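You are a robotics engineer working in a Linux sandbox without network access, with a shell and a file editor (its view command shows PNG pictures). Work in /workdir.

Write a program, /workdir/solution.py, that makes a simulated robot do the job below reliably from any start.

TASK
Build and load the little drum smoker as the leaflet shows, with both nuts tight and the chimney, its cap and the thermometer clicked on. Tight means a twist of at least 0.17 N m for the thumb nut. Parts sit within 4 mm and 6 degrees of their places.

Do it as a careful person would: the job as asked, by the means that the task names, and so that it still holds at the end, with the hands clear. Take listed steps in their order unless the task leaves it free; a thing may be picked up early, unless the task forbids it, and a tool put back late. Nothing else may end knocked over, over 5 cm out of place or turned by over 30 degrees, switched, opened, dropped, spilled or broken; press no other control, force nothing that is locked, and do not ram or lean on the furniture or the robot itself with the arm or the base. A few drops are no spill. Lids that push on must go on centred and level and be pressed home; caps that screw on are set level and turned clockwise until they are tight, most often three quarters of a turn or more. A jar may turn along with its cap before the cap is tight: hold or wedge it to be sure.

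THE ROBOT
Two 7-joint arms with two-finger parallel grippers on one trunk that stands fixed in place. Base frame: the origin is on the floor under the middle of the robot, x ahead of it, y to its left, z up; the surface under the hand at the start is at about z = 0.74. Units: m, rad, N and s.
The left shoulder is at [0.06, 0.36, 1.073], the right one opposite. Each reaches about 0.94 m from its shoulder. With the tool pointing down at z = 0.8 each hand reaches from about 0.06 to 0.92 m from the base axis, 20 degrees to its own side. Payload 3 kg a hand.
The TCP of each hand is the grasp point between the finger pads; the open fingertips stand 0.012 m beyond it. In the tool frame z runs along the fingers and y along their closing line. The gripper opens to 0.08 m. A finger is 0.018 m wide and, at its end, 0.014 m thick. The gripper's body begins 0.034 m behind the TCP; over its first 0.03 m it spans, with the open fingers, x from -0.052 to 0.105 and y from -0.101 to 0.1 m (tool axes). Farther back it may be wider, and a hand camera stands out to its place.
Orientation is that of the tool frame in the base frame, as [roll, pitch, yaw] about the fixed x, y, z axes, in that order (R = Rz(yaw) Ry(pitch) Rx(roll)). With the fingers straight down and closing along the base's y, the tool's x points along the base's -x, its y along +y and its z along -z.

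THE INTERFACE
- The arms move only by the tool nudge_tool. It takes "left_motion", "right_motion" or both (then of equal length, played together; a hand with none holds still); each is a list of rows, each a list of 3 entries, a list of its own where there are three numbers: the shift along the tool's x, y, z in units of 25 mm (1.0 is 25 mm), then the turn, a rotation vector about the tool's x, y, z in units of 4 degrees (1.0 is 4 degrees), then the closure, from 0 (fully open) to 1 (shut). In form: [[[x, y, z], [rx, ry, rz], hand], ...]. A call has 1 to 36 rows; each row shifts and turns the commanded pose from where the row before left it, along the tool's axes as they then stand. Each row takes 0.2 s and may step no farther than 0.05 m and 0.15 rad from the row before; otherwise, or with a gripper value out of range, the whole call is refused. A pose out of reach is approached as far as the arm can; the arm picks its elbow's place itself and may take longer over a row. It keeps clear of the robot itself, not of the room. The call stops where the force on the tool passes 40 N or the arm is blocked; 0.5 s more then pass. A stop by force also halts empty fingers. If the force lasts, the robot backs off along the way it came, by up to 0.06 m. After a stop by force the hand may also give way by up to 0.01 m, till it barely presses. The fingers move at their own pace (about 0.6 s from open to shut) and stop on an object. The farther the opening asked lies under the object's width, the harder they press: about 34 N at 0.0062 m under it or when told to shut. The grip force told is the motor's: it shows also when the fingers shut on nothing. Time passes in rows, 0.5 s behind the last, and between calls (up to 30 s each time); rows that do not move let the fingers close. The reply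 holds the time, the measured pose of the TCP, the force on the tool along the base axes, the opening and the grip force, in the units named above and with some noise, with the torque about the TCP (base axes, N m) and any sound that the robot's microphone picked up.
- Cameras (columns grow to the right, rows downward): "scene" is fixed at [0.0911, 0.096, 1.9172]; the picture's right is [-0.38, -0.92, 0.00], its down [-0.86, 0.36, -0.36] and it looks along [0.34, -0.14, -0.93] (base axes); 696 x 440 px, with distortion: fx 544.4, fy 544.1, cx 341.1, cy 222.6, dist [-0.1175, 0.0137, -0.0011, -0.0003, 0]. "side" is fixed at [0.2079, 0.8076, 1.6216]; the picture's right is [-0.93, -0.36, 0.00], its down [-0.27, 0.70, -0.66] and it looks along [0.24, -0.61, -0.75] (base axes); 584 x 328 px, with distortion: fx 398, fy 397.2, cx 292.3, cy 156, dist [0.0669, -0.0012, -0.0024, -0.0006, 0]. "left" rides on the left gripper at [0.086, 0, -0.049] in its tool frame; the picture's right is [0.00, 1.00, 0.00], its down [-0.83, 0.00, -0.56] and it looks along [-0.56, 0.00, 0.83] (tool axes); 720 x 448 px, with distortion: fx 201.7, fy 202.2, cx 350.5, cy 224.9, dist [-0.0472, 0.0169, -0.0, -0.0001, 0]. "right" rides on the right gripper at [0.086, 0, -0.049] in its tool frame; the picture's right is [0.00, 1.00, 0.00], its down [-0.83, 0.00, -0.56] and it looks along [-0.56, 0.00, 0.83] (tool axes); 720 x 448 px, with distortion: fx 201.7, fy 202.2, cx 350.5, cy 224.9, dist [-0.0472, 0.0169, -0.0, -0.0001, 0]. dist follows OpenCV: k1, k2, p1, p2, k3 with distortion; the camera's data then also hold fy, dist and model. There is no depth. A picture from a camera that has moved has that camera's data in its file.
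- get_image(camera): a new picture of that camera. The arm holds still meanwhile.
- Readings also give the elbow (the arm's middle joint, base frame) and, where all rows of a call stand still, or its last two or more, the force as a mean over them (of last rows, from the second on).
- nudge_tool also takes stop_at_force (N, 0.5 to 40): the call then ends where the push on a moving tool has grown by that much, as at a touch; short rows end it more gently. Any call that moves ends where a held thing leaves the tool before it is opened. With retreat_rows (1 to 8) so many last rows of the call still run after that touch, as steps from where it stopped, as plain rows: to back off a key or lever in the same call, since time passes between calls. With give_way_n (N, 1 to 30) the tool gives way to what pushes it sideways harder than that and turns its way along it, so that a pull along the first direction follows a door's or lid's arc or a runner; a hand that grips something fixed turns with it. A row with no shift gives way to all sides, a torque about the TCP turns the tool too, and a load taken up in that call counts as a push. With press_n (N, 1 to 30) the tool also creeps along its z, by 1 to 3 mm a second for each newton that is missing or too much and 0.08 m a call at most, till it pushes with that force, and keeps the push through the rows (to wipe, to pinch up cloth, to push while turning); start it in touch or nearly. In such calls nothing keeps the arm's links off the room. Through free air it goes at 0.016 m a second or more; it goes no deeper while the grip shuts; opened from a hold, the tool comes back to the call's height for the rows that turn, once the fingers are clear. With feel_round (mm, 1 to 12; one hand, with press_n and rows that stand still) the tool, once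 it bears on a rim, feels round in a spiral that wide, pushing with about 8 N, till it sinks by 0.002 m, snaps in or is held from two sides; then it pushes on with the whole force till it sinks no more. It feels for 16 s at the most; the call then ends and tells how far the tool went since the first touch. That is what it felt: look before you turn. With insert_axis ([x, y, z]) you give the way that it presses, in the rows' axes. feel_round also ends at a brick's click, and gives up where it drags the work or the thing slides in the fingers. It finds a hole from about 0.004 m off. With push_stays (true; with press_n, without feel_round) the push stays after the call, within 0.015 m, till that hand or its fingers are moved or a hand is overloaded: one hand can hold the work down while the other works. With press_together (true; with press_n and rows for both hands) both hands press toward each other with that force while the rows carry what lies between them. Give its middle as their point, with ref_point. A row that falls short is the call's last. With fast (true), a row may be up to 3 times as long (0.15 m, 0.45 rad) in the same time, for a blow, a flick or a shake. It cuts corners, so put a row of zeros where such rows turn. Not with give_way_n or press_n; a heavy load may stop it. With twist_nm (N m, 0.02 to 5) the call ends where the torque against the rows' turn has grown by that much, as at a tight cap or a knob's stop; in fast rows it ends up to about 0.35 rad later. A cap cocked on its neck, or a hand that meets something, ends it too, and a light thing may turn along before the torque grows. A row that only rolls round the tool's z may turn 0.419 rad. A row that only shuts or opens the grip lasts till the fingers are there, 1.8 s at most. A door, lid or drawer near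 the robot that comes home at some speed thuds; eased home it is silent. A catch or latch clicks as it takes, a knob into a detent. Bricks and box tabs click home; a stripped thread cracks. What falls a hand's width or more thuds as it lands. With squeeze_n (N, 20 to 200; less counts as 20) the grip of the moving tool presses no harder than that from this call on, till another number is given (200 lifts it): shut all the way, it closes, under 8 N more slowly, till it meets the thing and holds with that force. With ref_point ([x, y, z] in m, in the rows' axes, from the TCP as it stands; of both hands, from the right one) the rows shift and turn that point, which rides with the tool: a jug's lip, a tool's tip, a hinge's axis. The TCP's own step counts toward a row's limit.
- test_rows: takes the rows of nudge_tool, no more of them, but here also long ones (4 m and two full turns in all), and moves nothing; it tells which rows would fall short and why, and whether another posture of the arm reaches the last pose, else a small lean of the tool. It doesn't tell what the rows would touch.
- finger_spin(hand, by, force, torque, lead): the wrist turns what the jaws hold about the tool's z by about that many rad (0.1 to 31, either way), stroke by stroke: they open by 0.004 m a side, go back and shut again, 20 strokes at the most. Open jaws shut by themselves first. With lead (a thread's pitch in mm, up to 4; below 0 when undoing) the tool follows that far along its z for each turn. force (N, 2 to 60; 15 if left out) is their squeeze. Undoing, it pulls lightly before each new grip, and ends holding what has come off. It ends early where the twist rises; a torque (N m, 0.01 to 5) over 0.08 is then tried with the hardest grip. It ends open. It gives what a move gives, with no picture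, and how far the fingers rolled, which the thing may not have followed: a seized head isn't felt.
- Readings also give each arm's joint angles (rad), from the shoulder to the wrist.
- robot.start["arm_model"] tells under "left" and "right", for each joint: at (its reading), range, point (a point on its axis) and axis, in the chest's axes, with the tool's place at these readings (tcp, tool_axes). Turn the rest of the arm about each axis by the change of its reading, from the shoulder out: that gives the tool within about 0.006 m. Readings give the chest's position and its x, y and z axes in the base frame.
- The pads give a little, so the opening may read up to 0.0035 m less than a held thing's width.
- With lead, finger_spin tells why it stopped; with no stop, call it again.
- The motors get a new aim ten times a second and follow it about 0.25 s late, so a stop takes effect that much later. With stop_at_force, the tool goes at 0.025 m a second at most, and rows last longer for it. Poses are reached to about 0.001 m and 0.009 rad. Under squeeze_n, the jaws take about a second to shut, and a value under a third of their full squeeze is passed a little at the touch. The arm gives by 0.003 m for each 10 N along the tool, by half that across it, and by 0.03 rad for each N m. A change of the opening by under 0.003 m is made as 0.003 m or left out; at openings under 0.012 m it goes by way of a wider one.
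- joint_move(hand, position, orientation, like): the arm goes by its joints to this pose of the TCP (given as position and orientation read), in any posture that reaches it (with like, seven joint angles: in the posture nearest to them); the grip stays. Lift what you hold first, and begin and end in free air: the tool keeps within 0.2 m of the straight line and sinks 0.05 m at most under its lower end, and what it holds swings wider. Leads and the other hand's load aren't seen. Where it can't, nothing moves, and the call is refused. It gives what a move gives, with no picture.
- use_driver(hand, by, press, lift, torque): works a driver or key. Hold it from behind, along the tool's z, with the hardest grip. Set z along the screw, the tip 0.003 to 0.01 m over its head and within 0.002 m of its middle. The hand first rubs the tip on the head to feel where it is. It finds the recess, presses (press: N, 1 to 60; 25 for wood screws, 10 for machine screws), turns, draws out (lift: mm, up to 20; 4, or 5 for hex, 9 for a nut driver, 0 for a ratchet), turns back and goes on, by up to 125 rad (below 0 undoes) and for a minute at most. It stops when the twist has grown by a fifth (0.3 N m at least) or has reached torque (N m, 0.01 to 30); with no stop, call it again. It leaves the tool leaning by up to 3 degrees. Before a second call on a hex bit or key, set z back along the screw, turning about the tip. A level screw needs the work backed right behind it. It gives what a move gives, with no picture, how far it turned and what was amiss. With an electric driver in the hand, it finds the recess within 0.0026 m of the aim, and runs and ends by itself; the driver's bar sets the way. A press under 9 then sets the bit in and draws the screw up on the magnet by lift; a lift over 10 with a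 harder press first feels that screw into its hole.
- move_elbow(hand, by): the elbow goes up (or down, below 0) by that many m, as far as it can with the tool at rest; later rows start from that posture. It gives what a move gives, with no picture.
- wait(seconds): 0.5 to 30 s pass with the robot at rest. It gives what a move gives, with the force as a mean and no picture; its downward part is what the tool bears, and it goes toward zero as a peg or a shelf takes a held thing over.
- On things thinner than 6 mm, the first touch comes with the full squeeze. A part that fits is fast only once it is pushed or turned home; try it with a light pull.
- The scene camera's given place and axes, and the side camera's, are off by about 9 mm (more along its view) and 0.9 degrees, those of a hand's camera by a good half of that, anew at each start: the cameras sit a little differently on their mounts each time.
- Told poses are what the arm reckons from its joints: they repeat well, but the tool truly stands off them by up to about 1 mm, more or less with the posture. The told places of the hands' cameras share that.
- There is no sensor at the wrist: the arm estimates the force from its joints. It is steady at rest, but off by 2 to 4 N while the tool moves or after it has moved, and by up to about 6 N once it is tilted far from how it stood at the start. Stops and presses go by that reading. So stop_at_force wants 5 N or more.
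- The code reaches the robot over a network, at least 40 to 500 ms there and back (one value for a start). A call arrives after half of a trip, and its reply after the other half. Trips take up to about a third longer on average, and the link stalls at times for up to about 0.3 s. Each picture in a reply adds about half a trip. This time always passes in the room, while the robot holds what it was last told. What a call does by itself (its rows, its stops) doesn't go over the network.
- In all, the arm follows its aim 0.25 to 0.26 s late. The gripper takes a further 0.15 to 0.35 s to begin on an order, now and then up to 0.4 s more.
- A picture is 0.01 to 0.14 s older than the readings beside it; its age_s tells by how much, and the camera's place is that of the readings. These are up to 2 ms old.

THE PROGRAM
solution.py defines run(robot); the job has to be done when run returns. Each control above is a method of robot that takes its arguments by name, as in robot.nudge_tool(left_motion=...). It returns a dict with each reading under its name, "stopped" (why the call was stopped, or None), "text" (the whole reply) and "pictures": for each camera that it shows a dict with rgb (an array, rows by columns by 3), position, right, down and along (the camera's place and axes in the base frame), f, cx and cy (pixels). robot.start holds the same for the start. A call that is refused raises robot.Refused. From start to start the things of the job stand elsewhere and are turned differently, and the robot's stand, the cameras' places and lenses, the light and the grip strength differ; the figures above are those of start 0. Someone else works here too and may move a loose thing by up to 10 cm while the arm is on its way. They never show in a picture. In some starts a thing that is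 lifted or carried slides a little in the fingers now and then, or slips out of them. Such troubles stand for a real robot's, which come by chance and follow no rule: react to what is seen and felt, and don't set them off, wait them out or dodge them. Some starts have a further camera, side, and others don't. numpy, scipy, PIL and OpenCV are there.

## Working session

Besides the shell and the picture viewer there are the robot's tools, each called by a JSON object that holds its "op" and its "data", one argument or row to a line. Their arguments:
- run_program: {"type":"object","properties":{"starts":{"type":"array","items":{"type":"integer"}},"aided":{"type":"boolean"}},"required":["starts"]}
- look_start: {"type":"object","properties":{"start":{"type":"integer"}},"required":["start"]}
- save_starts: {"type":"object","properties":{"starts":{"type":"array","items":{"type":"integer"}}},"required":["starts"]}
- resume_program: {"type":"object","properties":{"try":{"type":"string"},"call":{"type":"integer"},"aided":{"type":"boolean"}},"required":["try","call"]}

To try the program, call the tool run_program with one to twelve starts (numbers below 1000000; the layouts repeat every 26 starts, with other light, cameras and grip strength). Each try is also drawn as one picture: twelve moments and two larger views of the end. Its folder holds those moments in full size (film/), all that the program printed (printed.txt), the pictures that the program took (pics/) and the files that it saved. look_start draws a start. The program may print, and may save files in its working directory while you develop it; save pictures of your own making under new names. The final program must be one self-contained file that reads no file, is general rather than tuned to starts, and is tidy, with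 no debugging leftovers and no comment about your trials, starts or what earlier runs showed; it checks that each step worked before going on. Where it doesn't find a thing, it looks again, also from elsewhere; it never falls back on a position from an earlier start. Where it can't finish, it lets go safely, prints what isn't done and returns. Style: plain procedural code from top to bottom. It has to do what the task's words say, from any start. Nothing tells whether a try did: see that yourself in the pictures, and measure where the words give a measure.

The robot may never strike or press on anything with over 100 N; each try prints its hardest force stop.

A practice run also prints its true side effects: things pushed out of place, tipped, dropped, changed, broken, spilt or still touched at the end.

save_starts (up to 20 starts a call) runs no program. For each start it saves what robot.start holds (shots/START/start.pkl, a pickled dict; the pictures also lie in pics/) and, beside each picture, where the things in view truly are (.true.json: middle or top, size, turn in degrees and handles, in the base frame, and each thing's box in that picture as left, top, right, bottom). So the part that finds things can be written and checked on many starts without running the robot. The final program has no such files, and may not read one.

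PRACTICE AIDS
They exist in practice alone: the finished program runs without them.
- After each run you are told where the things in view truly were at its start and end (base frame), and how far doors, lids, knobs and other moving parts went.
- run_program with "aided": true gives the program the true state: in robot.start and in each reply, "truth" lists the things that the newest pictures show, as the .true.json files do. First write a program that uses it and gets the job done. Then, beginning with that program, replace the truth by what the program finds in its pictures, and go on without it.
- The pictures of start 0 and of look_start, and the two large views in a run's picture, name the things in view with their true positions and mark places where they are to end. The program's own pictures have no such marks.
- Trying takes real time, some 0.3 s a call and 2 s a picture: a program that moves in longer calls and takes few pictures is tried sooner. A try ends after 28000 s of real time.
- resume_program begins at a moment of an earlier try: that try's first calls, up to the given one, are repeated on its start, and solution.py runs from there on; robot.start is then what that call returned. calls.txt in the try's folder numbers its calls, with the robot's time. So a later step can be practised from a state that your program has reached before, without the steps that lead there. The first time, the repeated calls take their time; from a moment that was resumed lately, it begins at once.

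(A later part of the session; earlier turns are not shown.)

View /workdir/runs/043_start207/film.png

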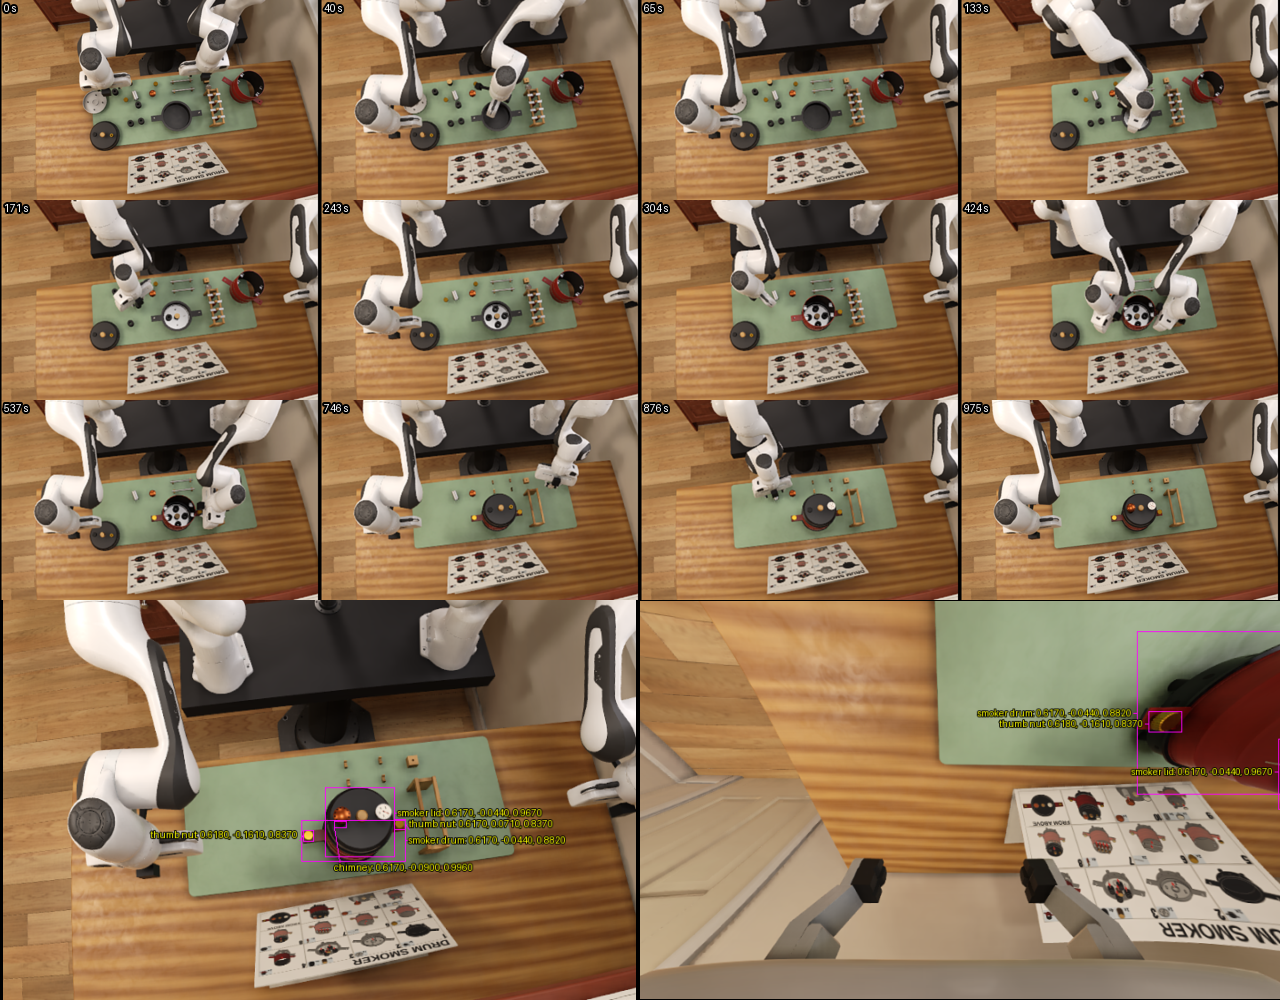

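```bash
cd /workdir && cat dev/build.sh && dev/build.sh && wc -l solution.py && grep -n "log\b\|open(\|truth\|debug" solution.py | head; ls runs | tail -5
```

```text
#!/bin/bash
# build.sh [extra files...]: src/*.py + extras -> solution.py
cd /workdir; cat src/*.py "$@" > solution.py; python -m py_compile solution.py && wc -l solution.py
1673 solution.py
1673 solution.py
247:# Colours are log(red / green), log(blue / green) and log brightness, each less that of the mat.
438:    logs = np.log(colours + 12)
039_start4
040_start112
041_start84
042_start84
043_start207
```

```bash
cd /workdir; nproc; ls runs | head -50
```

```text
2
003_start1
004_start0
005_start0
006_start0
006_start13
006_start4
007_start0
008_start0
009_start0
010_start0
011_start0
011_start11
011_start12
011_start13
011_start17
011_start2
011_start21
011_start24
011_start3
011_start5
011_start7
011_start9
012_start0
013_start0
014_start0
015_start0
016_start0
017_start0
018_start0
019_start0
020_start0
021_start0
022_start0
023_start0
024_start0
025_start0
026_start0
027_start0
028_start0
029_start29
030_start37
031_start37
032_start38
033_start50
034_start50
035_start31
036_start31
037_start27
038_start58
038_start86
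```

```bash
cd /workdir && cat src/j_steps.py
```

```text
# ---------------------------------------------------------------- the steps

CLICKING = 'thermometer', 'chimney', 'cap'
# The tool's poses on a nut, from the foot of its stud with x pointing inward; the best centred come first.
NUT_HOLDS = [pointing((x, 0, z), 0, pitch) for x, z, pitch in (
    (-2, 20.5, 19), (-3, 21.5, 16.5), (-3, 25.5, 19), (-4, 25.5, 16), (-5, 22, 14), (-5, 25.5, 15), (-6, 25.5, 14.5))]
NUT_OPENING = 33
FREE_THREAD = 2020
TIGHT = 0.17
LID_HEIGHT = 111.2


def push_on_top(hand, part, home):
    """Presses a part to the pose home with the fingertips, till it clicks."""
    part['doubtful'] = True
    T = pointing(apply(home, Z * (part['cloud'][:, 2].max() + 12)), wrist_yaw(hand, tool(hand)))
    opening[hand] = 10 if part['kind'] == 'chimney' else 0
    above = raised(T, 10 + max((part['pose'] - home)[2, 3], 0))
    move(hand, raised(above, 30), above, within=2.5)
    feel(hand, raised(T, -2))
    for force in 22, 30:
        if not clicked():
            press(hand, force)
    move(hand, raised(T, 50), within=20)
    if not clicked():
        if part['kind'] == 'chimney':
            part['pose'] = home @ END_OVER_END
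        raise Trouble(f'the {part["kind"]} did not click')
    part['doubtful'] = False


def install(kind, host, offset, *way_in):
    """Fits a loose part of this kind at the offset on the host, coming by the steps of way_in; returns it."""
    shunned = []
    for _ in range(16):
        try:
            parts = at_hand(kind)
            if not parts:
                break
            part, (hand, grip, T, leave), direct = choose(parts, host['pose'] @ offset, shunned)
            shunned.append((hand, T))
            take(hand, part, grip, T)
            place = leave @ inv(grip['tool'])
            if not direct:
                set_down(hand, place @ inv(loads[hand]['pose']))
                continue
            sounds.clear()
            within = way_in[-1][2] - 4.5 if kind in CLICKING else 3
            lower(hand, host, inv(host['pose']) @ place, way_in, within)
            if kind in CLICKING:
                press(hand, 15)
            part = release(hand)
            if kind in CLICKING and not clicked():
                push_on_top(hand, part, host['pose'] @ offset)
            part['pose'] = host['pose'] @ offset
            confirm(hand, part)
            part['home'] = True
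            return part
        except Trouble as trouble:
            print(f'Trying again: {trouble}.')
            let_go()
    raise Trouble(f'the {kind} could not be ' + ('fitted' if loose_parts(kind) else 'found'))


def stud(hand, drum):
    return drum['pose'] @ spin(180 * (hand == 'right')) @ shift(-116, 0, 3.3)


def nut_hold(foot, swing):
    """The first hold that keeps the hand off the drum and the rack through this swing, and the room it leaves."""
    others = [part for part in world if part['kind'] != 'nut']
    rooms = [min(clearance(foot @ spin(yaw) @ hold, NUT_OPENING, others) for yaw in np.linspace(-swing, swing, 9))
             for hold in NUT_HOLDS]
    k = np.argmax(np.minimum(rooms, 2.2))
    return NUT_HOLDS[k], rooms[k]


def sweeps(feet, swing, length):
    """For each hand the poses of one clockwise stroke of length rows, and its angle: twice the swing, if that fits."""
    chosen = {hand: nut_hold(foot, swing) for hand, foot in feet.items()}
    if swing > 12 and min(room for _, room in chosen.values()) < 1.5:
        return sweeps(feet, swing - 6, length)
    yaws = np.linspace(swing, -swing, length + 1)
    return {hand: [feet[hand] @ spin(yaw) @ chosen[hand][0] for yaw in yaws] for hand in feet}, 2 * swing


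def strokes(sweep, count):
    """The hands turn their nuts together: count times they open, swing back, shut and swing on."""
    motion = {}
    for hand, turning in sweep.items():
        last, motion[hand + '_motion'] = tool(hand), []
        for _ in range(count):
            back = [nudged(last, share * apart(last, turning[0])) for share in (0, 1 / 3, 2 / 3, 1, 1)]
            for opening[hand], poses in (NUT_OPENING, back), (0, turning):
                motion[hand + '_motion'] += rows(hand, poses, poses[0])
            last = turning[-1]
    if call('nudge_tool', fast=True, **motion)['stopped']:
        raise Trouble('a hand was stopped at its nut')
    if any(abs(gap(hand) - GRIPS['nut'][0]['width']) > 2 for hand in sweep):
        raise Trouble('the jaws missed a nut')


def run_down(feet, swing, thread):
    """Turns the nuts by quick strokes for as far as thread['free'] allows, and counts that down."""
    sweep, stroke = sweeps(feet, swing, 3)
    while thread['free'] >= stroke:
        count = min(4, thread['free'] // stroke)
        thread['free'] -= count * stroke
        strokes(sweep, count)


def twist(hand, foot):
    """The torque in N m about the stud that the arm reckons."""
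    lever = (tool(hand) - foot)[:3, 3] / 1000
    return now['reading'][hand + '_torque'][2] + np.cross(lever, now['reading'][hand + '_wrist_force'])[2]


def open_off_nuts(feet):
    """Opens the jaws; returns for each hand the twist that it bore till then."""
    loaded = {hand: twist(hand, foot) for hand, foot in feet.items()}
    opening.update({hand: NUT_OPENING for hand in feet})
    call('nudge_tool', **{hand + '_motion': rows(hand, [tool(hand)]) for hand in feet})
    return {hand: loaded[hand] - twist(hand, foot) for hand, foot in feet.items()}


def reach_nuts(drum):
    """Brings each hand down round the nut on its side; returns the feet of the studs."""
    for hand in HANDS:
        if np.linalg.norm((tool(hand) - stud(hand, drum))[:2, 3]) > 60:
            park(hand)
    hold, feet = NUT_HOLDS[-1], {}
    for hand in HANDS:
        opening[hand] = NUT_OPENING + 4
        travel(hand, raised(stud(hand, drum) @ hold, 45))
        follow(drum, [look(hand)])
        feet[hand] = stud(hand, drum)
        if feel(hand, raised(feet[hand] @ hold, 30), feet[hand] @ hold, step=4, force=7):
            raise Trouble('the fingers met something beside a nut')
    return feet


def runs_free(twists):
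    return not twists or len(twists) == 4 and np.mean(twists) < 0.06


def is_done(twists):
    """Whether the nut has stood against enough slow strokes; each takes it on a little, a harder twist farther."""
    return len(twists) >= 8 and len(twists) >= min(33 * (1.35 * TIGHT / max(np.mean(twists), 0.01) - 1), 28)


def tighten(drum, nuts):
    """Screws both nuts down, one with each hand, and turns on while the pads slide; returns the twists they bore."""
    twists, thread = {hand: [] for hand in HANDS}, dict(free=FREE_THREAD)
    for _ in range(4):
        try:
            feet = reach_nuts(drum)
            run_down(feet, 36, thread)
            for _ in range(40):
                free = {hand: feet[hand] for hand in HANDS if runs_free(twists[hand])}
                if free:
                    run_down(free, 16, dict(free=260))
                    twists.update({hand: [] for hand in free})
                loose = {hand: feet[hand] for hand in HANDS if not is_done(twists[hand])}
                if loose:
                    strokes(sweeps(loose, 8, 20)[0], 1)
                    for hand, torque in open_off_nuts(loose).items():
                        twists[hand].append(torque)
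        except Trouble as trouble:
            print(f'Trying again: {trouble}.')
        for hand in HANDS:
            opening[hand] = NUT_OPENING + 4
            play(hand, [raised(tool(hand), height) for height in (0, 10, 25, 45)])
        if all(is_done(twists[hand]) for hand in HANDS):
            for hand, nut in zip(HANDS, nuts):
                nut['pose'] = stud(hand, drum)
            return [np.mean(twists[hand]) for hand in HANDS]
    raise Trouble('the nuts did not come tight')


def square_lid(drum, lid, left, right):
    """Sees by its left and right fittings whether the lid has turned on the drum, and turns it back by its knob."""
    for _ in range(4):
        views = views_of(centre(lid), 120, yaws=(-75, 75))
        follow(drum, views)
        ends = [centre(track(part, views, obstacles(part), grid(16, 2), (5, 5, 0.4, 0.1, 0.1, 0.01), margin=0))
                for part in (left, right)]
        yaw = heading(ends[1] - ends[0])
        turn = wrap(yaw - heading(drum['pose'][:3, 0]))
        if abs(turn) < 2.5:
            return
        knob = apply(drum['pose'], (0, 0, LID_HEIGHT + 61))
        hand, T = min(itertools.product(HANDS, (pointing(knob, yaw), pointing(knob, yaw + 180))),
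                      key=lambda choice: strain(*choice))
        park(other_hand(hand))
        opening[hand] = 38
        travel(hand, raised(T, 40))
        if not feel(hand, T):
            opening[hand], T = 0, nudged(T, np.r_[0, 0, 0, -turn * Z])
            play(hand, [tool(hand), raised(tool(hand), 1.5), raised(T, 1.5), T])
        opening[hand] = 38
        play(hand, [raised(tool(hand), height) for height in (0, 10, 25, 45)])
    raise Trouble('the lid does not sit square')


def build(to_do):
    """Works through the leaflet, and strikes each step off the list once it is done."""
    base = survey()
    basket = install('basket', base, shift(z=28), (0, 0, 45))
    to_do.remove('basket')
    install('chunk', basket, shift(z=3), (0, 0, 10))
    for x, y in PEGS:
        install('briquette', basket, shift(x, y, 3), (0, 0, 20))
    to_do.remove('fuel')
    drum = install('drum', base, shift(z=70.3), (0, 0, 19))
    to_do.remove('drum')
    twists = tighten(drum, [install('nut', drum, shift(x, 0, 9.5), (0, 0, 9)) for x in (-116, 116)])
    print('The nuts stand against {:.2f} and {:.2f} N m, where the pads slide.'.format(*twists))
    to_do.remove('nuts')
    if min(twists) >= TIGHT:
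        to_do.remove('proof that the nuts are tight')
    for y in 24, -24:
        install('rod', drum, shift(0, y, 102) @ LYING, (0, -0.4 * y, 25), (0, -0.4 * y, 11), (0, 0, 11))
    to_do.remove('rods')
    for x in 42, 14, -14, -42:
        install('hanger', drum, shift(x, 0, 107.3), (0, 0, 90))
    to_do.remove('sausages')
    lid = install('lid', drum, shift(z=LID_HEIGHT), (0, 0, 12))
    to_do.remove('lid')
    thermometer = install('thermometer', lid, shift(-46, 0, 39), (0, 0, 21))
    to_do.remove('thermometer')
    chimney = install('chimney', lid, shift(45, 0, 38), (0, 0, 12.5))
    to_do.remove('chimney')
    cap = install('cap', chimney, shift(z=38.3), (0, 0, 12.5))
    to_do.remove('cap')
    square_lid(drum, lid, thermometer, cap)
    to_do.remove('last check')


def run(robot):
    now.update(robot=robot, reading=robot.start)
    to_do = ['basket', 'fuel', 'drum', 'nuts', 'proof that the nuts are tight', 'rods', 'sausages', 'lid',
             'thermometer', 'chimney', 'cap', 'last check']
    try:
        build(to_do)
    except Trouble as trouble:
        print(f'Stopped because {trouble}.')
    print(f'Not done: {", ".join(to_do)}.' if to_do else 'The smoker is built and loaded.')
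    try:
        let_go()
        for hand in HANDS if 'mat' in fixed else ():
            park(hand)
    except Trouble as trouble:
        print(f'The hands are not parked: {trouble}.')
```

{"op": "run_program", "data": {
  "starts": [302]
}}

```text
start 302: the program ran to its end; ended at 847 s after 325 calls; force stops 0; side effects: none; picture: runs/044_start302/film.png
truly, at the start (base frame, m): charcoal basket middle [0.527, -0.273, 0.762], turned -164.0 degrees; briquette middle [0.794, -0.068, 0.769], turned 144.0 degrees; briquette middle [0.716, -0.1, 0.769], turned -90.0 degrees; briquette middle [0.631, -0.11, 0.769], turned -86.0 degrees; briquette middle [0.483, 0.041, 0.769], turned 133.0 degrees; hickory chunk middle [0.473, -0.122, 0.771], turned 59.0 degrees; smoker drum middle [0.705, 0.528, 0.812], turned 99.0 degrees; hanging rod middle [0.511, 0.17, 0.767], turned -90.0 degrees; hanging rod middle [0.566, 0.17, 0.767], turned -90.0 degrees; sausage hanger middle [0.637, 0.31, 0.817], turned 0.0 degrees; sausage hanger middle [0.677, 0.31, 0.817], turned 0.0 degrees; sausage hanger middle [0.717, 0.31, 0.817], turned 0.0 degrees; sausage hanger middle [0.757, 0.31, 0.817], turned 0.0 degrees; smoker lid middle [0.795, -0.25, 0.785], turned 97.0 degrees; thumb nut middle [0.668, -0.059, 0.763], turned -160.0 degrees; thumb nut middle [0.578, -0.143, 0.763], turned -80.0 degrees
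truly, at the end (base frame, m): charcoal basket middle [0.717, 0.107, 0.79], turned 178.0 degrees; briquette middle [0.716, 0.065, 0.8], turned 142.0 degrees; briquette middle [0.759, 0.104, 0.8], turned -32.0 degrees; briquette middle [0.677, 0.108, 0.8], turned 2.0 degrees; briquette middle [0.72, 0.148, 0.8], turned 131.0 degrees; hickory chunk middle [0.718, 0.105, 0.802], turned 55.0 degrees; smoker drum middle [0.718, 0.106, 0.882], turned 90.0 degrees; hanging rod middle [0.695, 0.107, 0.925], turned -90.0 degrees; hanging rod middle [0.742, 0.108, 0.925], turned -90.0 degrees; sausage hanger middle [0.719, 0.148, 0.897], turned -90.0 degrees; sausage hanger middle [0.719, 0.119, 0.897], turned -90.0 degrees; sausage hanger middle [0.718, 0.063, 0.897], turned -90.0 degrees; sausage hanger middle [0.719, 0.092, 0.897], turned -90.0 degrees; smoker lid middle [0.719, 0.107, 0.967], turned -90.0 degrees; thumb nut middle [0.717, 0.222, 0.837], turned 64.0 degrees; thumb nut middle [0.718, -0.01, 0.837], turned -53.0 degrees
The nuts stand against 0.27 and 0.21 N m, where the pads slide.
The smoker is built and loaded.
```

View /workdir/runs/044_start302/film.png

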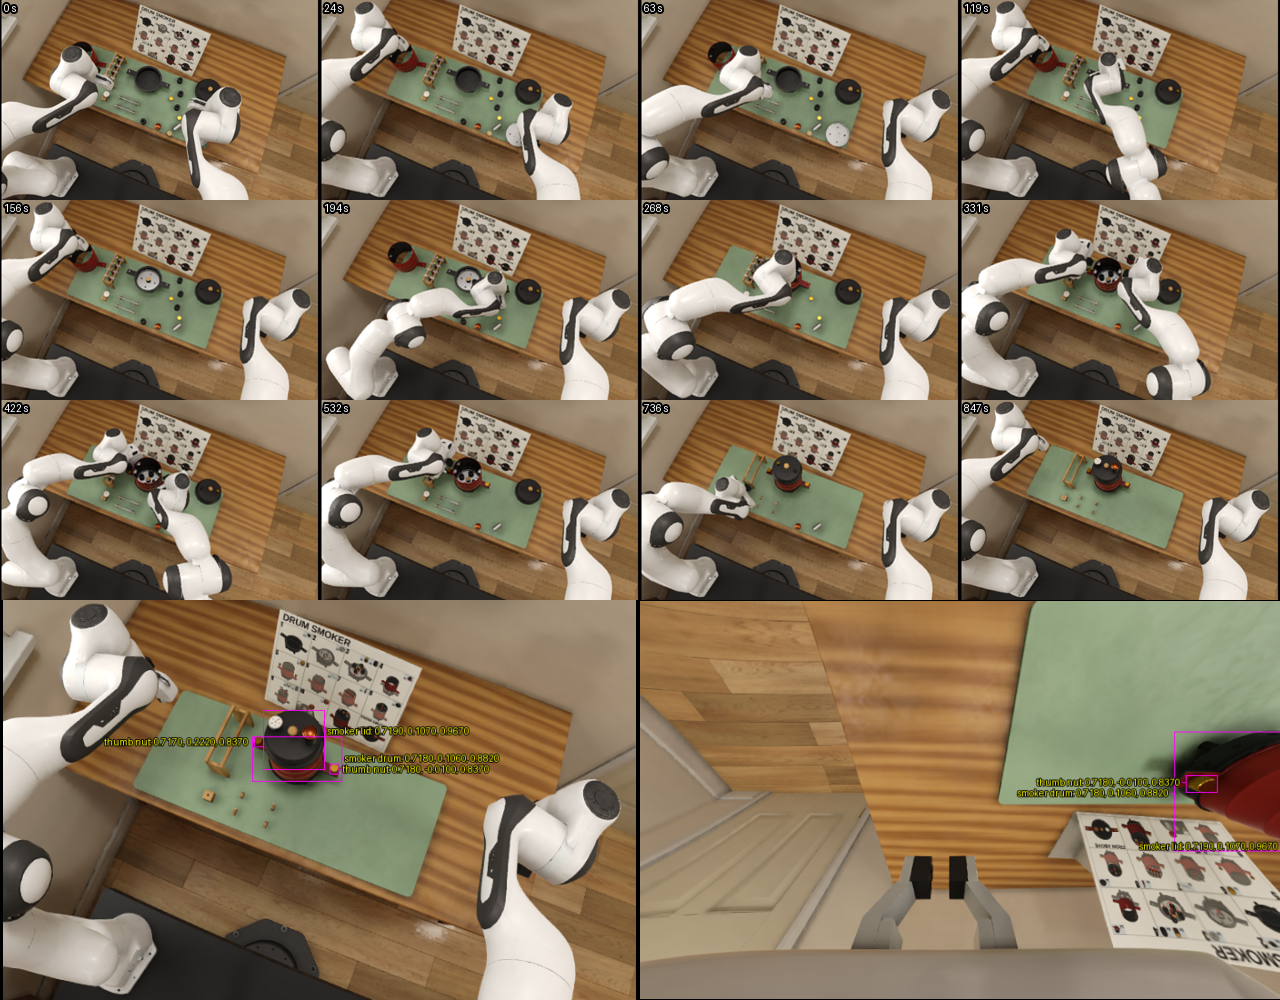

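```bash
cd /workdir; cp solution.py dev/final_v1.py
```

```text
(no output)
```

{"op": "run_program", "data": {
  "starts": [408]
}}

```text
start 408: the program ran to its end; ended at 928 s after 358 calls; force stops 0; side effects: none; picture: runs/045_start408/film.png
truly, at the start (base frame, m): charcoal basket middle [0.529, -0.339, 0.762], turned 47.0 degrees; briquette middle [0.798, -0.182, 0.769], turned 132.0 degrees; briquette middle [0.78, -0.119, 0.769], turned 136.0 degrees; briquette middle [0.65, -0.15, 0.769], turned -90.0 degrees; briquette middle [0.563, -0.197, 0.769], turned 145.0 degrees; hickory chunk middle [0.633, -0.204, 0.771], turned 102.0 degrees; smoker drum middle [0.693, 0.495, 0.812], turned -82.0 degrees; hanging rod middle [0.511, 0.12, 0.767], turned -90.0 degrees; hanging rod middle [0.566, 0.12, 0.767], turned -90.0 degrees; sausage hanger middle [0.637, 0.26, 0.817], turned 0.0 degrees; sausage hanger middle [0.677, 0.26, 0.817], turned 0.0 degrees; sausage hanger middle [0.717, 0.26, 0.817], turned 0.0 degrees; sausage hanger middle [0.757, 0.26, 0.817], turned 0.0 degrees; smoker lid middle [0.804, -0.337, 0.783], turned 112.0 degrees; thumb nut middle [0.506, -0.032, 0.763], turned -171.0 degrees; thumb nut middle [0.694, -0.138, 0.763], turned 83.0 degrees
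truly, at the end (base frame, m): charcoal basket middle [0.718, 0.058, 0.79], turned -2.0 degrees; briquette middle [0.72, 0.101, 0.8], turned 174.0 degrees; briquette middle [0.716, 0.017, 0.8], turned 134.0 degrees; briquette middle [0.759, 0.058, 0.8], turned -120.0 degrees; briquette middle [0.677, 0.061, 0.8], turned 84.0 degrees; hickory chunk middle [0.718, 0.058, 0.802], turned 113.0 degrees; smoker drum middle [0.718, 0.058, 0.882], turned -90.0 degrees; hanging rod middle [0.694, 0.058, 0.925], turned -90.0 degrees; hanging rod middle [0.742, 0.058, 0.925], turned -90.0 degrees; sausage hanger middle [0.719, 0.044, 0.897], turned -90.0 degrees; smoker lid middle [0.719, 0.058, 0.967], turned -89.0 degrees; thumb nut middle [0.717, 0.173, 0.837], turned 155.0 degrees; thumb nut middle [0.718, -0.059, 0.837], turned 69.0 degrees; chimney middle [0.719, 0.012, 0.996], turned -105.0 degrees; chimney cap middle [0.719, 0.012, 1.02], turned -90.0 degrees; lid thermometer middle [0.718, 0.103, 0.992], turned -129.0 degrees
Trying again: the briquette is not where it was.
The nuts stand against 0.13 and 0.27 N m, where the pads slide.
Not done: proof that the nuts are tight.
```

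View /workdir/runs/045_start408/film.png

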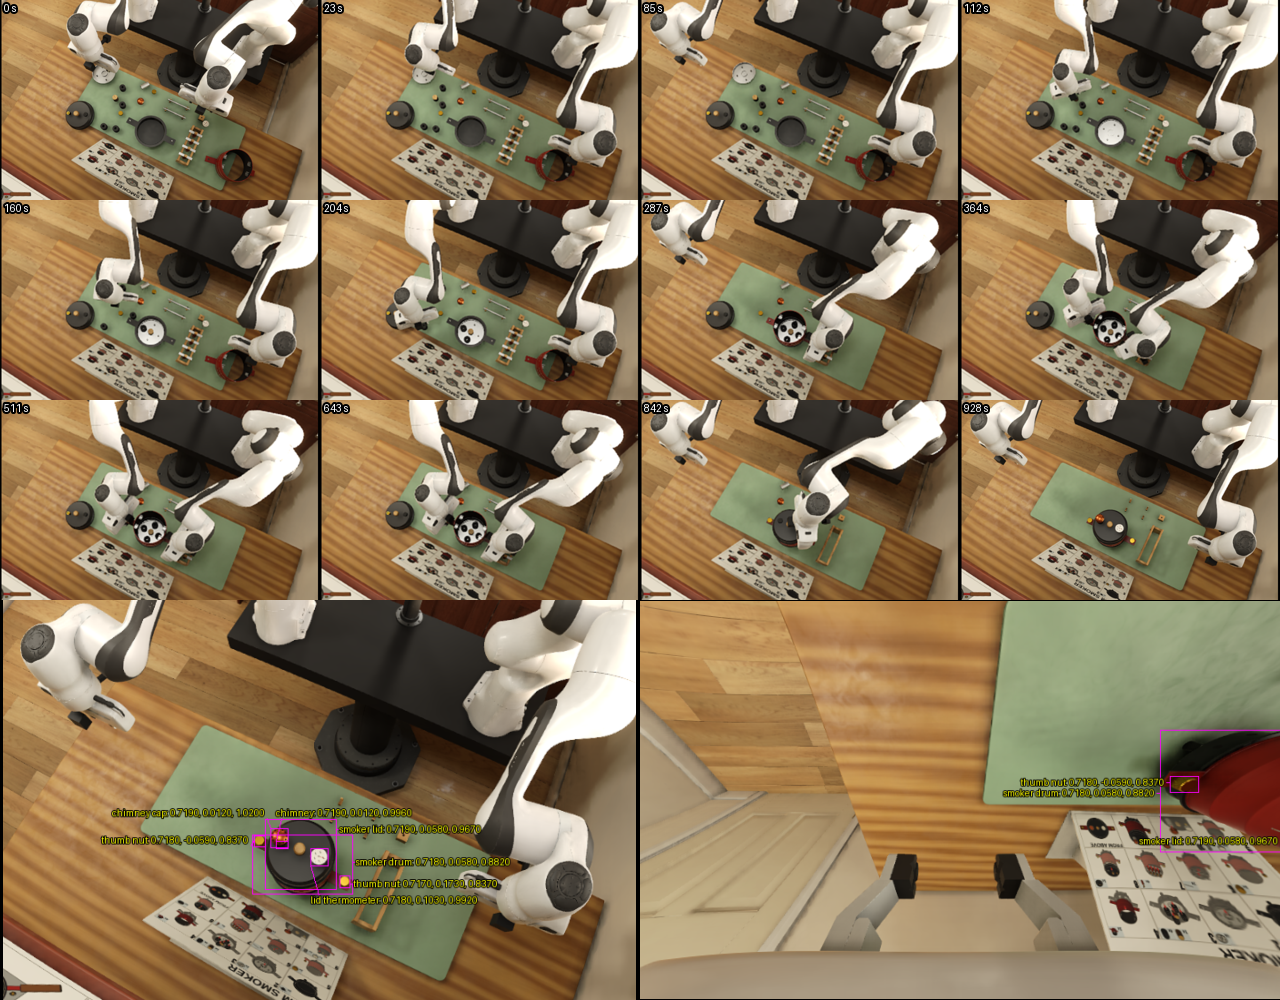

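```bash
cd /workdir && ls runs/045_start408 && wc runs/045_start408/calls.txt && sed -n 150,260p runs/045_start408/calls.txt | cut -c1-220
```

```text
calls.txt
film
film.png
pics
printed.txt
solution.py
 358 1432 7970 runs/045_start408/calls.txt
150 308.7 s nudge_tool
151 310.2 s nudge_tool
152 314.2 s nudge_tool
153 316.3 s nudge_tool
154 316.8 s get_image
155 320.3 s nudge_tool
156 320.7 s get_image
157 323.9 s nudge_tool
158 326.1 s nudge_tool
159 326.5 s get_image
160 329.6 s nudge_tool
161 341.4 s nudge_tool
162 352.8 s nudge_tool
163 363.6 s nudge_tool
164 374.9 s nudge_tool
165 386.1 s nudge_tool
166 397.4 s nudge_tool
167 408.5 s nudge_tool
168 420.4 s nudge_tool
169 431.4 s nudge_tool
170 439.8 s nudge_tool
171 441.8 s nudge_tool
172 448.9 s nudge_tool
173 450.8 s nudge_tool
174 457.9 s nudge_tool
175 459.0 s nudge_tool
176 466.1 s nudge_tool
177 468.2 s nudge_tool
178 475.3 s nudge_tool
179 477.0 s nudge_tool
180 484.1 s nudge_tool
181 485.3 s nudge_tool
182 492.4 s nudge_tool
183 494.0 s nudge_tool
184 501.1 s nudge_tool
185 502.5 s nudge_tool
186 509.3 s nudge_tool
187 510.7 s nudge_tool
188 517.5 s nudge_tool
189 518.9 s nudge_tool
190 525.8 s nudge_tool
191 527.0 s nudge_tool
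192 533.7 s nudge_tool
193 536.0 s nudge_tool
194 542.4 s nudge_tool
195 544.4 s nudge_tool
196 550.9 s nudge_tool
197 552.4 s nudge_tool
198 559.1 s nudge_tool
199 561.4 s nudge_tool
200 568.0 s nudge_tool
201 570.0 s nudge_tool
202 576.8 s nudge_tool
203 577.9 s nudge_tool
204 584.6 s nudge_tool
205 586.1 s nudge_tool
206 592.9 s nudge_tool
207 594.0 s nudge_tool
208 600.8 s nudge_tool
209 603.1 s nudge_tool
210 609.8 s nudge_tool
211 611.8 s nudge_tool
212 618.3 s nudge_tool
213 620.4 s nudge_tool
214 627.0 s nudge_tool
215 629.1 s nudge_tool
216 635.6 s nudge_tool
217 636.8 s nudge_tool
218 643.5 s nudge_tool
219 644.9 s nudge_tool
220 646.5 s nudge_tool
221 648.4 s nudge_tool
222 656.0 s nudge_tool
223 656.2 s test_rows
224 658.6 s nudge_tool
225 659.0 s get_image
226 662.3 s nudge_tool
227 663.5 s nudge_tool
228 666.8 s nudge_tool
229 667.2 s get_image
230 668.4 s nudge_tool
231 672.2 s nudge_tool
232 674.6 s nudge_tool
233 675.0 s get_image
234 678.5 s test_rows
235 681.7 s nudge_tool
236 682.1 s get_image
237 685.4 s nudge_tool
238 686.5 s nudge_tool
239 690.1 s nudge_tool
240 690.5 s get_image
241 691.7 s nudge_tool
242 695.5 s nudge_tool
243 698.1 s nudge_tool
244 698.5 s get_image
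245 698.9 s test_rows
246 701.9 s nudge_tool
247 702.3 s get_image
248 705.6 s nudge_tool
249 706.8 s nudge_tool
250 711.6 s nudge_tool
251 712.0 s get_image
252 713.3 s nudge_tool
253 718.1 s nudge_tool
254 720.3 s nudge_tool
255 720.7 s get_image
256 721.2 s test_rows
257 724.6 s nudge_tool
258 725.0 s get_image
259 728.5 s nudge_tool
260 729.7 s nudge_tool
```

```bash
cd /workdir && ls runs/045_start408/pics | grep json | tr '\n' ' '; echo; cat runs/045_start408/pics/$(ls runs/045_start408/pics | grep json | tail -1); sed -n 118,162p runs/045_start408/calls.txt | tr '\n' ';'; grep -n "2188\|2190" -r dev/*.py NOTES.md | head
```

```text
000_left.json 000_right.json 000_scene.json 000_side.json 003_right.json 006_right.json 009_right.json 011_right.json 014_right.json 016_right.json 018_right.json 021_right.json 023_right.json 027_left.json 029_left.json 032_left.json 034_left.json 037_left.json 039_left.json 041_left.json 044_left.json 046_left.json 052_right.json 058_right.json 063_right.json 066_right.json 072_right.json 076_right.json 080_right.json 086_right.json 090_right.json 094_right.json 096_right.json 099_right.json 101_right.json 106_left.json 111_left.json 116_left.json 121_right.json 125_right.json 131_right.json 135_right.json 139_right.json 144_right.json 148_left.json 153_left.json 157_left.json 161_left.json 165_left.json 170_left.json 174_right.json 179_right.json 185_right.json 188_left.json 191_right.json 269_left.json 273_left.json 277_left.json 281_left.json 285_left.json 289_left.json 292_left.json 296_left.json 301_left.json 304_left.json 308_left.json 312_left.json 315_left.json 320_left.json 324_left.json 327_left.json 331_left.json 335_left.json 339_right.json 344_right.json 348_right.json 352_left.json 356_left.json 367_left.json 370_right.json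 372_right.json 375_right.json 379_right.json 389_right.json 392_right.json 396_right.json 401_right.json 405_left.json 407_left.json 
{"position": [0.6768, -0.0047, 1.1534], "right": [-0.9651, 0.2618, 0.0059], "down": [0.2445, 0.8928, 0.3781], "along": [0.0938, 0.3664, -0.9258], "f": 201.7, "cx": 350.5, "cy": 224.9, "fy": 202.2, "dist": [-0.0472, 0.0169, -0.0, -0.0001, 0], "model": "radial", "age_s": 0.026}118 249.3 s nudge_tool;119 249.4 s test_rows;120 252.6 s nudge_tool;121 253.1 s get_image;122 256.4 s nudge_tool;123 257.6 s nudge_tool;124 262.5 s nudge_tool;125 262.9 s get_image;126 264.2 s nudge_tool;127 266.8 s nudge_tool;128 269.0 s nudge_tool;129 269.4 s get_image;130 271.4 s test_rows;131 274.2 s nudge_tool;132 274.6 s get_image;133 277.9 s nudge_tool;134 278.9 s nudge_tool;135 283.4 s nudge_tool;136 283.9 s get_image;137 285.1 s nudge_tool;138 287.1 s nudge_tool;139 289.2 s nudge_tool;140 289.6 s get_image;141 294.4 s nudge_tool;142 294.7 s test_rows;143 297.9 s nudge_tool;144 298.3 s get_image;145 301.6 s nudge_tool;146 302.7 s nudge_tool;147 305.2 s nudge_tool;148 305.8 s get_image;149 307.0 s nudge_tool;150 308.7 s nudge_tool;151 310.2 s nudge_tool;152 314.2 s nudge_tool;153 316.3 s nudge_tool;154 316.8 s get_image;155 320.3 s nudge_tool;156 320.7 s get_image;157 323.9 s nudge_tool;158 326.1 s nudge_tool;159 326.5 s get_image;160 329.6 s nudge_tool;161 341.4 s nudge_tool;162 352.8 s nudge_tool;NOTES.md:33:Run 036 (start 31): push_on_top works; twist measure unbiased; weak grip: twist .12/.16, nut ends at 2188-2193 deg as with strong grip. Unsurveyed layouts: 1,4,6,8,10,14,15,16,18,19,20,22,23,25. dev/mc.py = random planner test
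```

```bash
cd /workdir && cat src/h_handle.py
```

```text
# ---------------------------------------------------------------- taking and setting down

def forget(part):
    world[:] = obstacles(part)


def carried(hand):
    return dict(loads[hand], pose=tool(hand) @ loads[hand]['pose'])


def holds(hand):
    width = loads[hand]['width']
    return max(width - 4.5, 0.8) < gap(hand) < width + 3


def take(hand, part, grip, T):
    """Grips the part with the tool at about T."""
    kind, expected = part['kind'], dict(part, pose=T @ inv(grip['tool']))
    opening[hand] = max(grip['width'] + 2 * MARGIN, grip['width'] + MARGIN,
                        key=lambda width: min(clearance(T, width, obstacles(part)), 2))
    travel(hand, raised(T, 60))
    seen = track(expected, [look(hand)], obstacles(part), grid(6, 1.5), play_at_rest(expected, 0.4))
    part['doubtful'] = True
    if seen['support'] < (0.28 if part.get('looked at') else 0.4):
        raise Trouble(f'the {kind} is not where it was')
    T = seen['pose'] @ grip['tool']
    if feel(hand, raised(T, 45), T, step=5, force=9) and feel(hand, T, force=8) and miss(hand, T) > 3:
        raise Trouble(f'the fingers met something beside the {kind}')
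    opening[hand] = 0
    play(hand, [tool(hand)])
    held = inv(tool(hand)) @ seen['pose']
    held = shift(y=-(held @ grip['tool'])[1, 3]) @ held
    loads[hand] = dict(seen, pose=held, lay=seen['pose'], taken=T, width=grip['width'])
    forget(part)
    if not holds(hand):
        raise Trouble(f'the jaws missed the {kind}')


def measure_load(hand, gripped, view, margin, aside):
    """Sees whether the load still sits in the fingers as it was gripped, or has swung, slid down or slid aside."""
    plumb = spin(heading(-tool(hand)[2, [2, 0]]), -Y)
    shifts = np.array([(x, 0, z) for x in np.arange(-aside, aside + 1, 1.5) for z in np.arange(-5, 16)])
    swing = 4 if gripped['radius'] > 25 or aside else 0.5
    kept, *swung = (dict(gripped, pose=plumb @ spin(k * swing, Y) @ gripped['pose']) for k in (0, -4, -2, 2, 4))
    seen = track(kept, [dict(view, tool=plumb)], [], shifts, (0.2 + aside / 5, 0.4, 2, 1.5, swing, 1.5), swung, margin)
    loads[hand] = dict(seen, pose=inv(plumb) @ seen['pose'])
    if not holds(hand):
        raise Trouble(f'the {gripped["kind"]} has slipped')


def follow(host, views, hiding=()):
    """Measures the host anew, and moves all that is built along with it."""
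    others = obstacles(host) + list(hiding)
    if sum(len(seen_edges(host, view, others)[0]) for view in views) < 30:
        return
    seen = track(host, views, others, grid(8, 2), (2, 2, 0.4, 0.1, 0.1, 1), margin=0)
    if seen['support'] < 0.52:
        others, leeway = [other for other in others if not other.get('home')], (5, 5, 0.5, 0.1, 0.1, 2)
        far = fit(slide(host, views, others, grid(110, 3)), views, others, leeway)
        turned = [slide(dict(far, pose=far['pose'] @ spin(yaw)), views, others, grid(3, 1.5))
                  for yaw in range(-24, 25, 2)]
        far = fit(best(turned), views, others, leeway, (3, 2, 1.5))
        seen = far if far['support'] > seen['support'] + 0.03 else seen
    if seen['support'] < 0.3:
        raise Trouble(f'the {host["kind"]} does not show where it should')
    step = seen['pose'] @ inv(host['pose'])
    for part in world:
        if part.get('home'):
            part['pose'] = step @ part['pose']


def lower(hand, host, offset, way_in, within):
    """Brings the load down to within so far of its place on the host."""
    def over(step):
        return host['pose'] @ shift(*step) @ offset @ inv(loads[hand]['pose'])

    def height():
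        return tool(hand)[2, 3] - over((0, 0, 0))[2, 3]

    gripped, step = loads[hand], 5 if way_in[0][2] > 40 else 3
    for attempt, (margin, aside) in enumerate(((0.1, 0), (0.04, 9), (0.3, 0))):
        if attempt:
            move(hand, raised(over(way_in[0]), 12), step=10)
        else:
            travel(hand, raised(over(way_in[0]), 12))
        view = look(hand)
        measure_load(hand, gripped, view, margin, aside)
        follow(host, [view], [carried(hand)])
        if clearance(over((0, 0, 0)), gap(hand), world) < -1.5:
            continue
        move(hand, raised(over(way_in[0]), 4), step=6, within=2.5)
        feel(hand, *map(over, way_in), over((0, 0, -2.5)), step=step)
        for search in {}, dict(feel_round=4):
            if height() > within and len(way_in) == 1:
                press(hand, 8, **search)
        if not holds(hand):
            raise Trouble(f'the {gripped["kind"]} has slipped')
        if height() < within:
            return
    raise Trouble(f'the {gripped["kind"]} does not go in')


def clicked():
    return any('snap' in sound or 'click' in sound for sound in sounds)


def release(hand):
    """Opens the jaws and lifts the hand clear; returns the part that it held."""
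    part, T = carried(hand), tool(hand)
    del loads[hand]
    world.append(part)
    opening[hand] = min(max(gap(hand), part['width']) + MARGIN + 2, 80)
    play(hand, [raised(T, height) for height in (0, 8, 18, 30, 48, 65)])
    return part


def set_down(hand, T):
    """Carries the load to the tool pose T and leaves it there, on whatever bears it."""
    travel(hand, raised(T, 20))
    feel(hand, raised(T, -1.5), step=4)
    loads[hand]['doubtful'] = miss(hand, T) > 4 or not holds(hand)
    return release(hand)


def let_go():
    """Puts what a hand holds back where it came from or, failing that, straight down."""
    for hand in list(loads):
        if holds(hand):
            try:
                set_down(hand, loads[hand]['taken'])['doubtful'] = True
            except Trouble:
                if holds(hand):
                    feel(hand, raised(tool(hand), mat_level() - tool(hand)[2, 3]), step=4)
        if hand in loads:
            release(hand)['doubtful'] = True


def confirm(hand, part):
    """Checks in new pictures that the part sits at its pose."""
    for attempt in range(2):
        views = views_of(centre(part), 90) if attempt else [look(hand)]
        seen = track(part, views, obstacles(part), grid(6, 2, (0, 3, 6)), (2, 2, 2, 3, 3, 3))
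        off = apart(part['pose'], seen['pose'])
        limit = 2.8 if part['kind'] == 'hanger' else 4
        if seen['support'] > 0.3 and np.hypot(*off[:2]) < limit and abs(off[2]) < 4 and np.hypot(*off[3:5]) < 6:
            part['pose'] = nudged(part['pose'], off * (1, 1, 0, 0, 0, 1))
            return
    part.update(pose=seen['pose'], doubtful=True)
    raise Trouble(f'the {part["kind"]} does not sit at its place')
```

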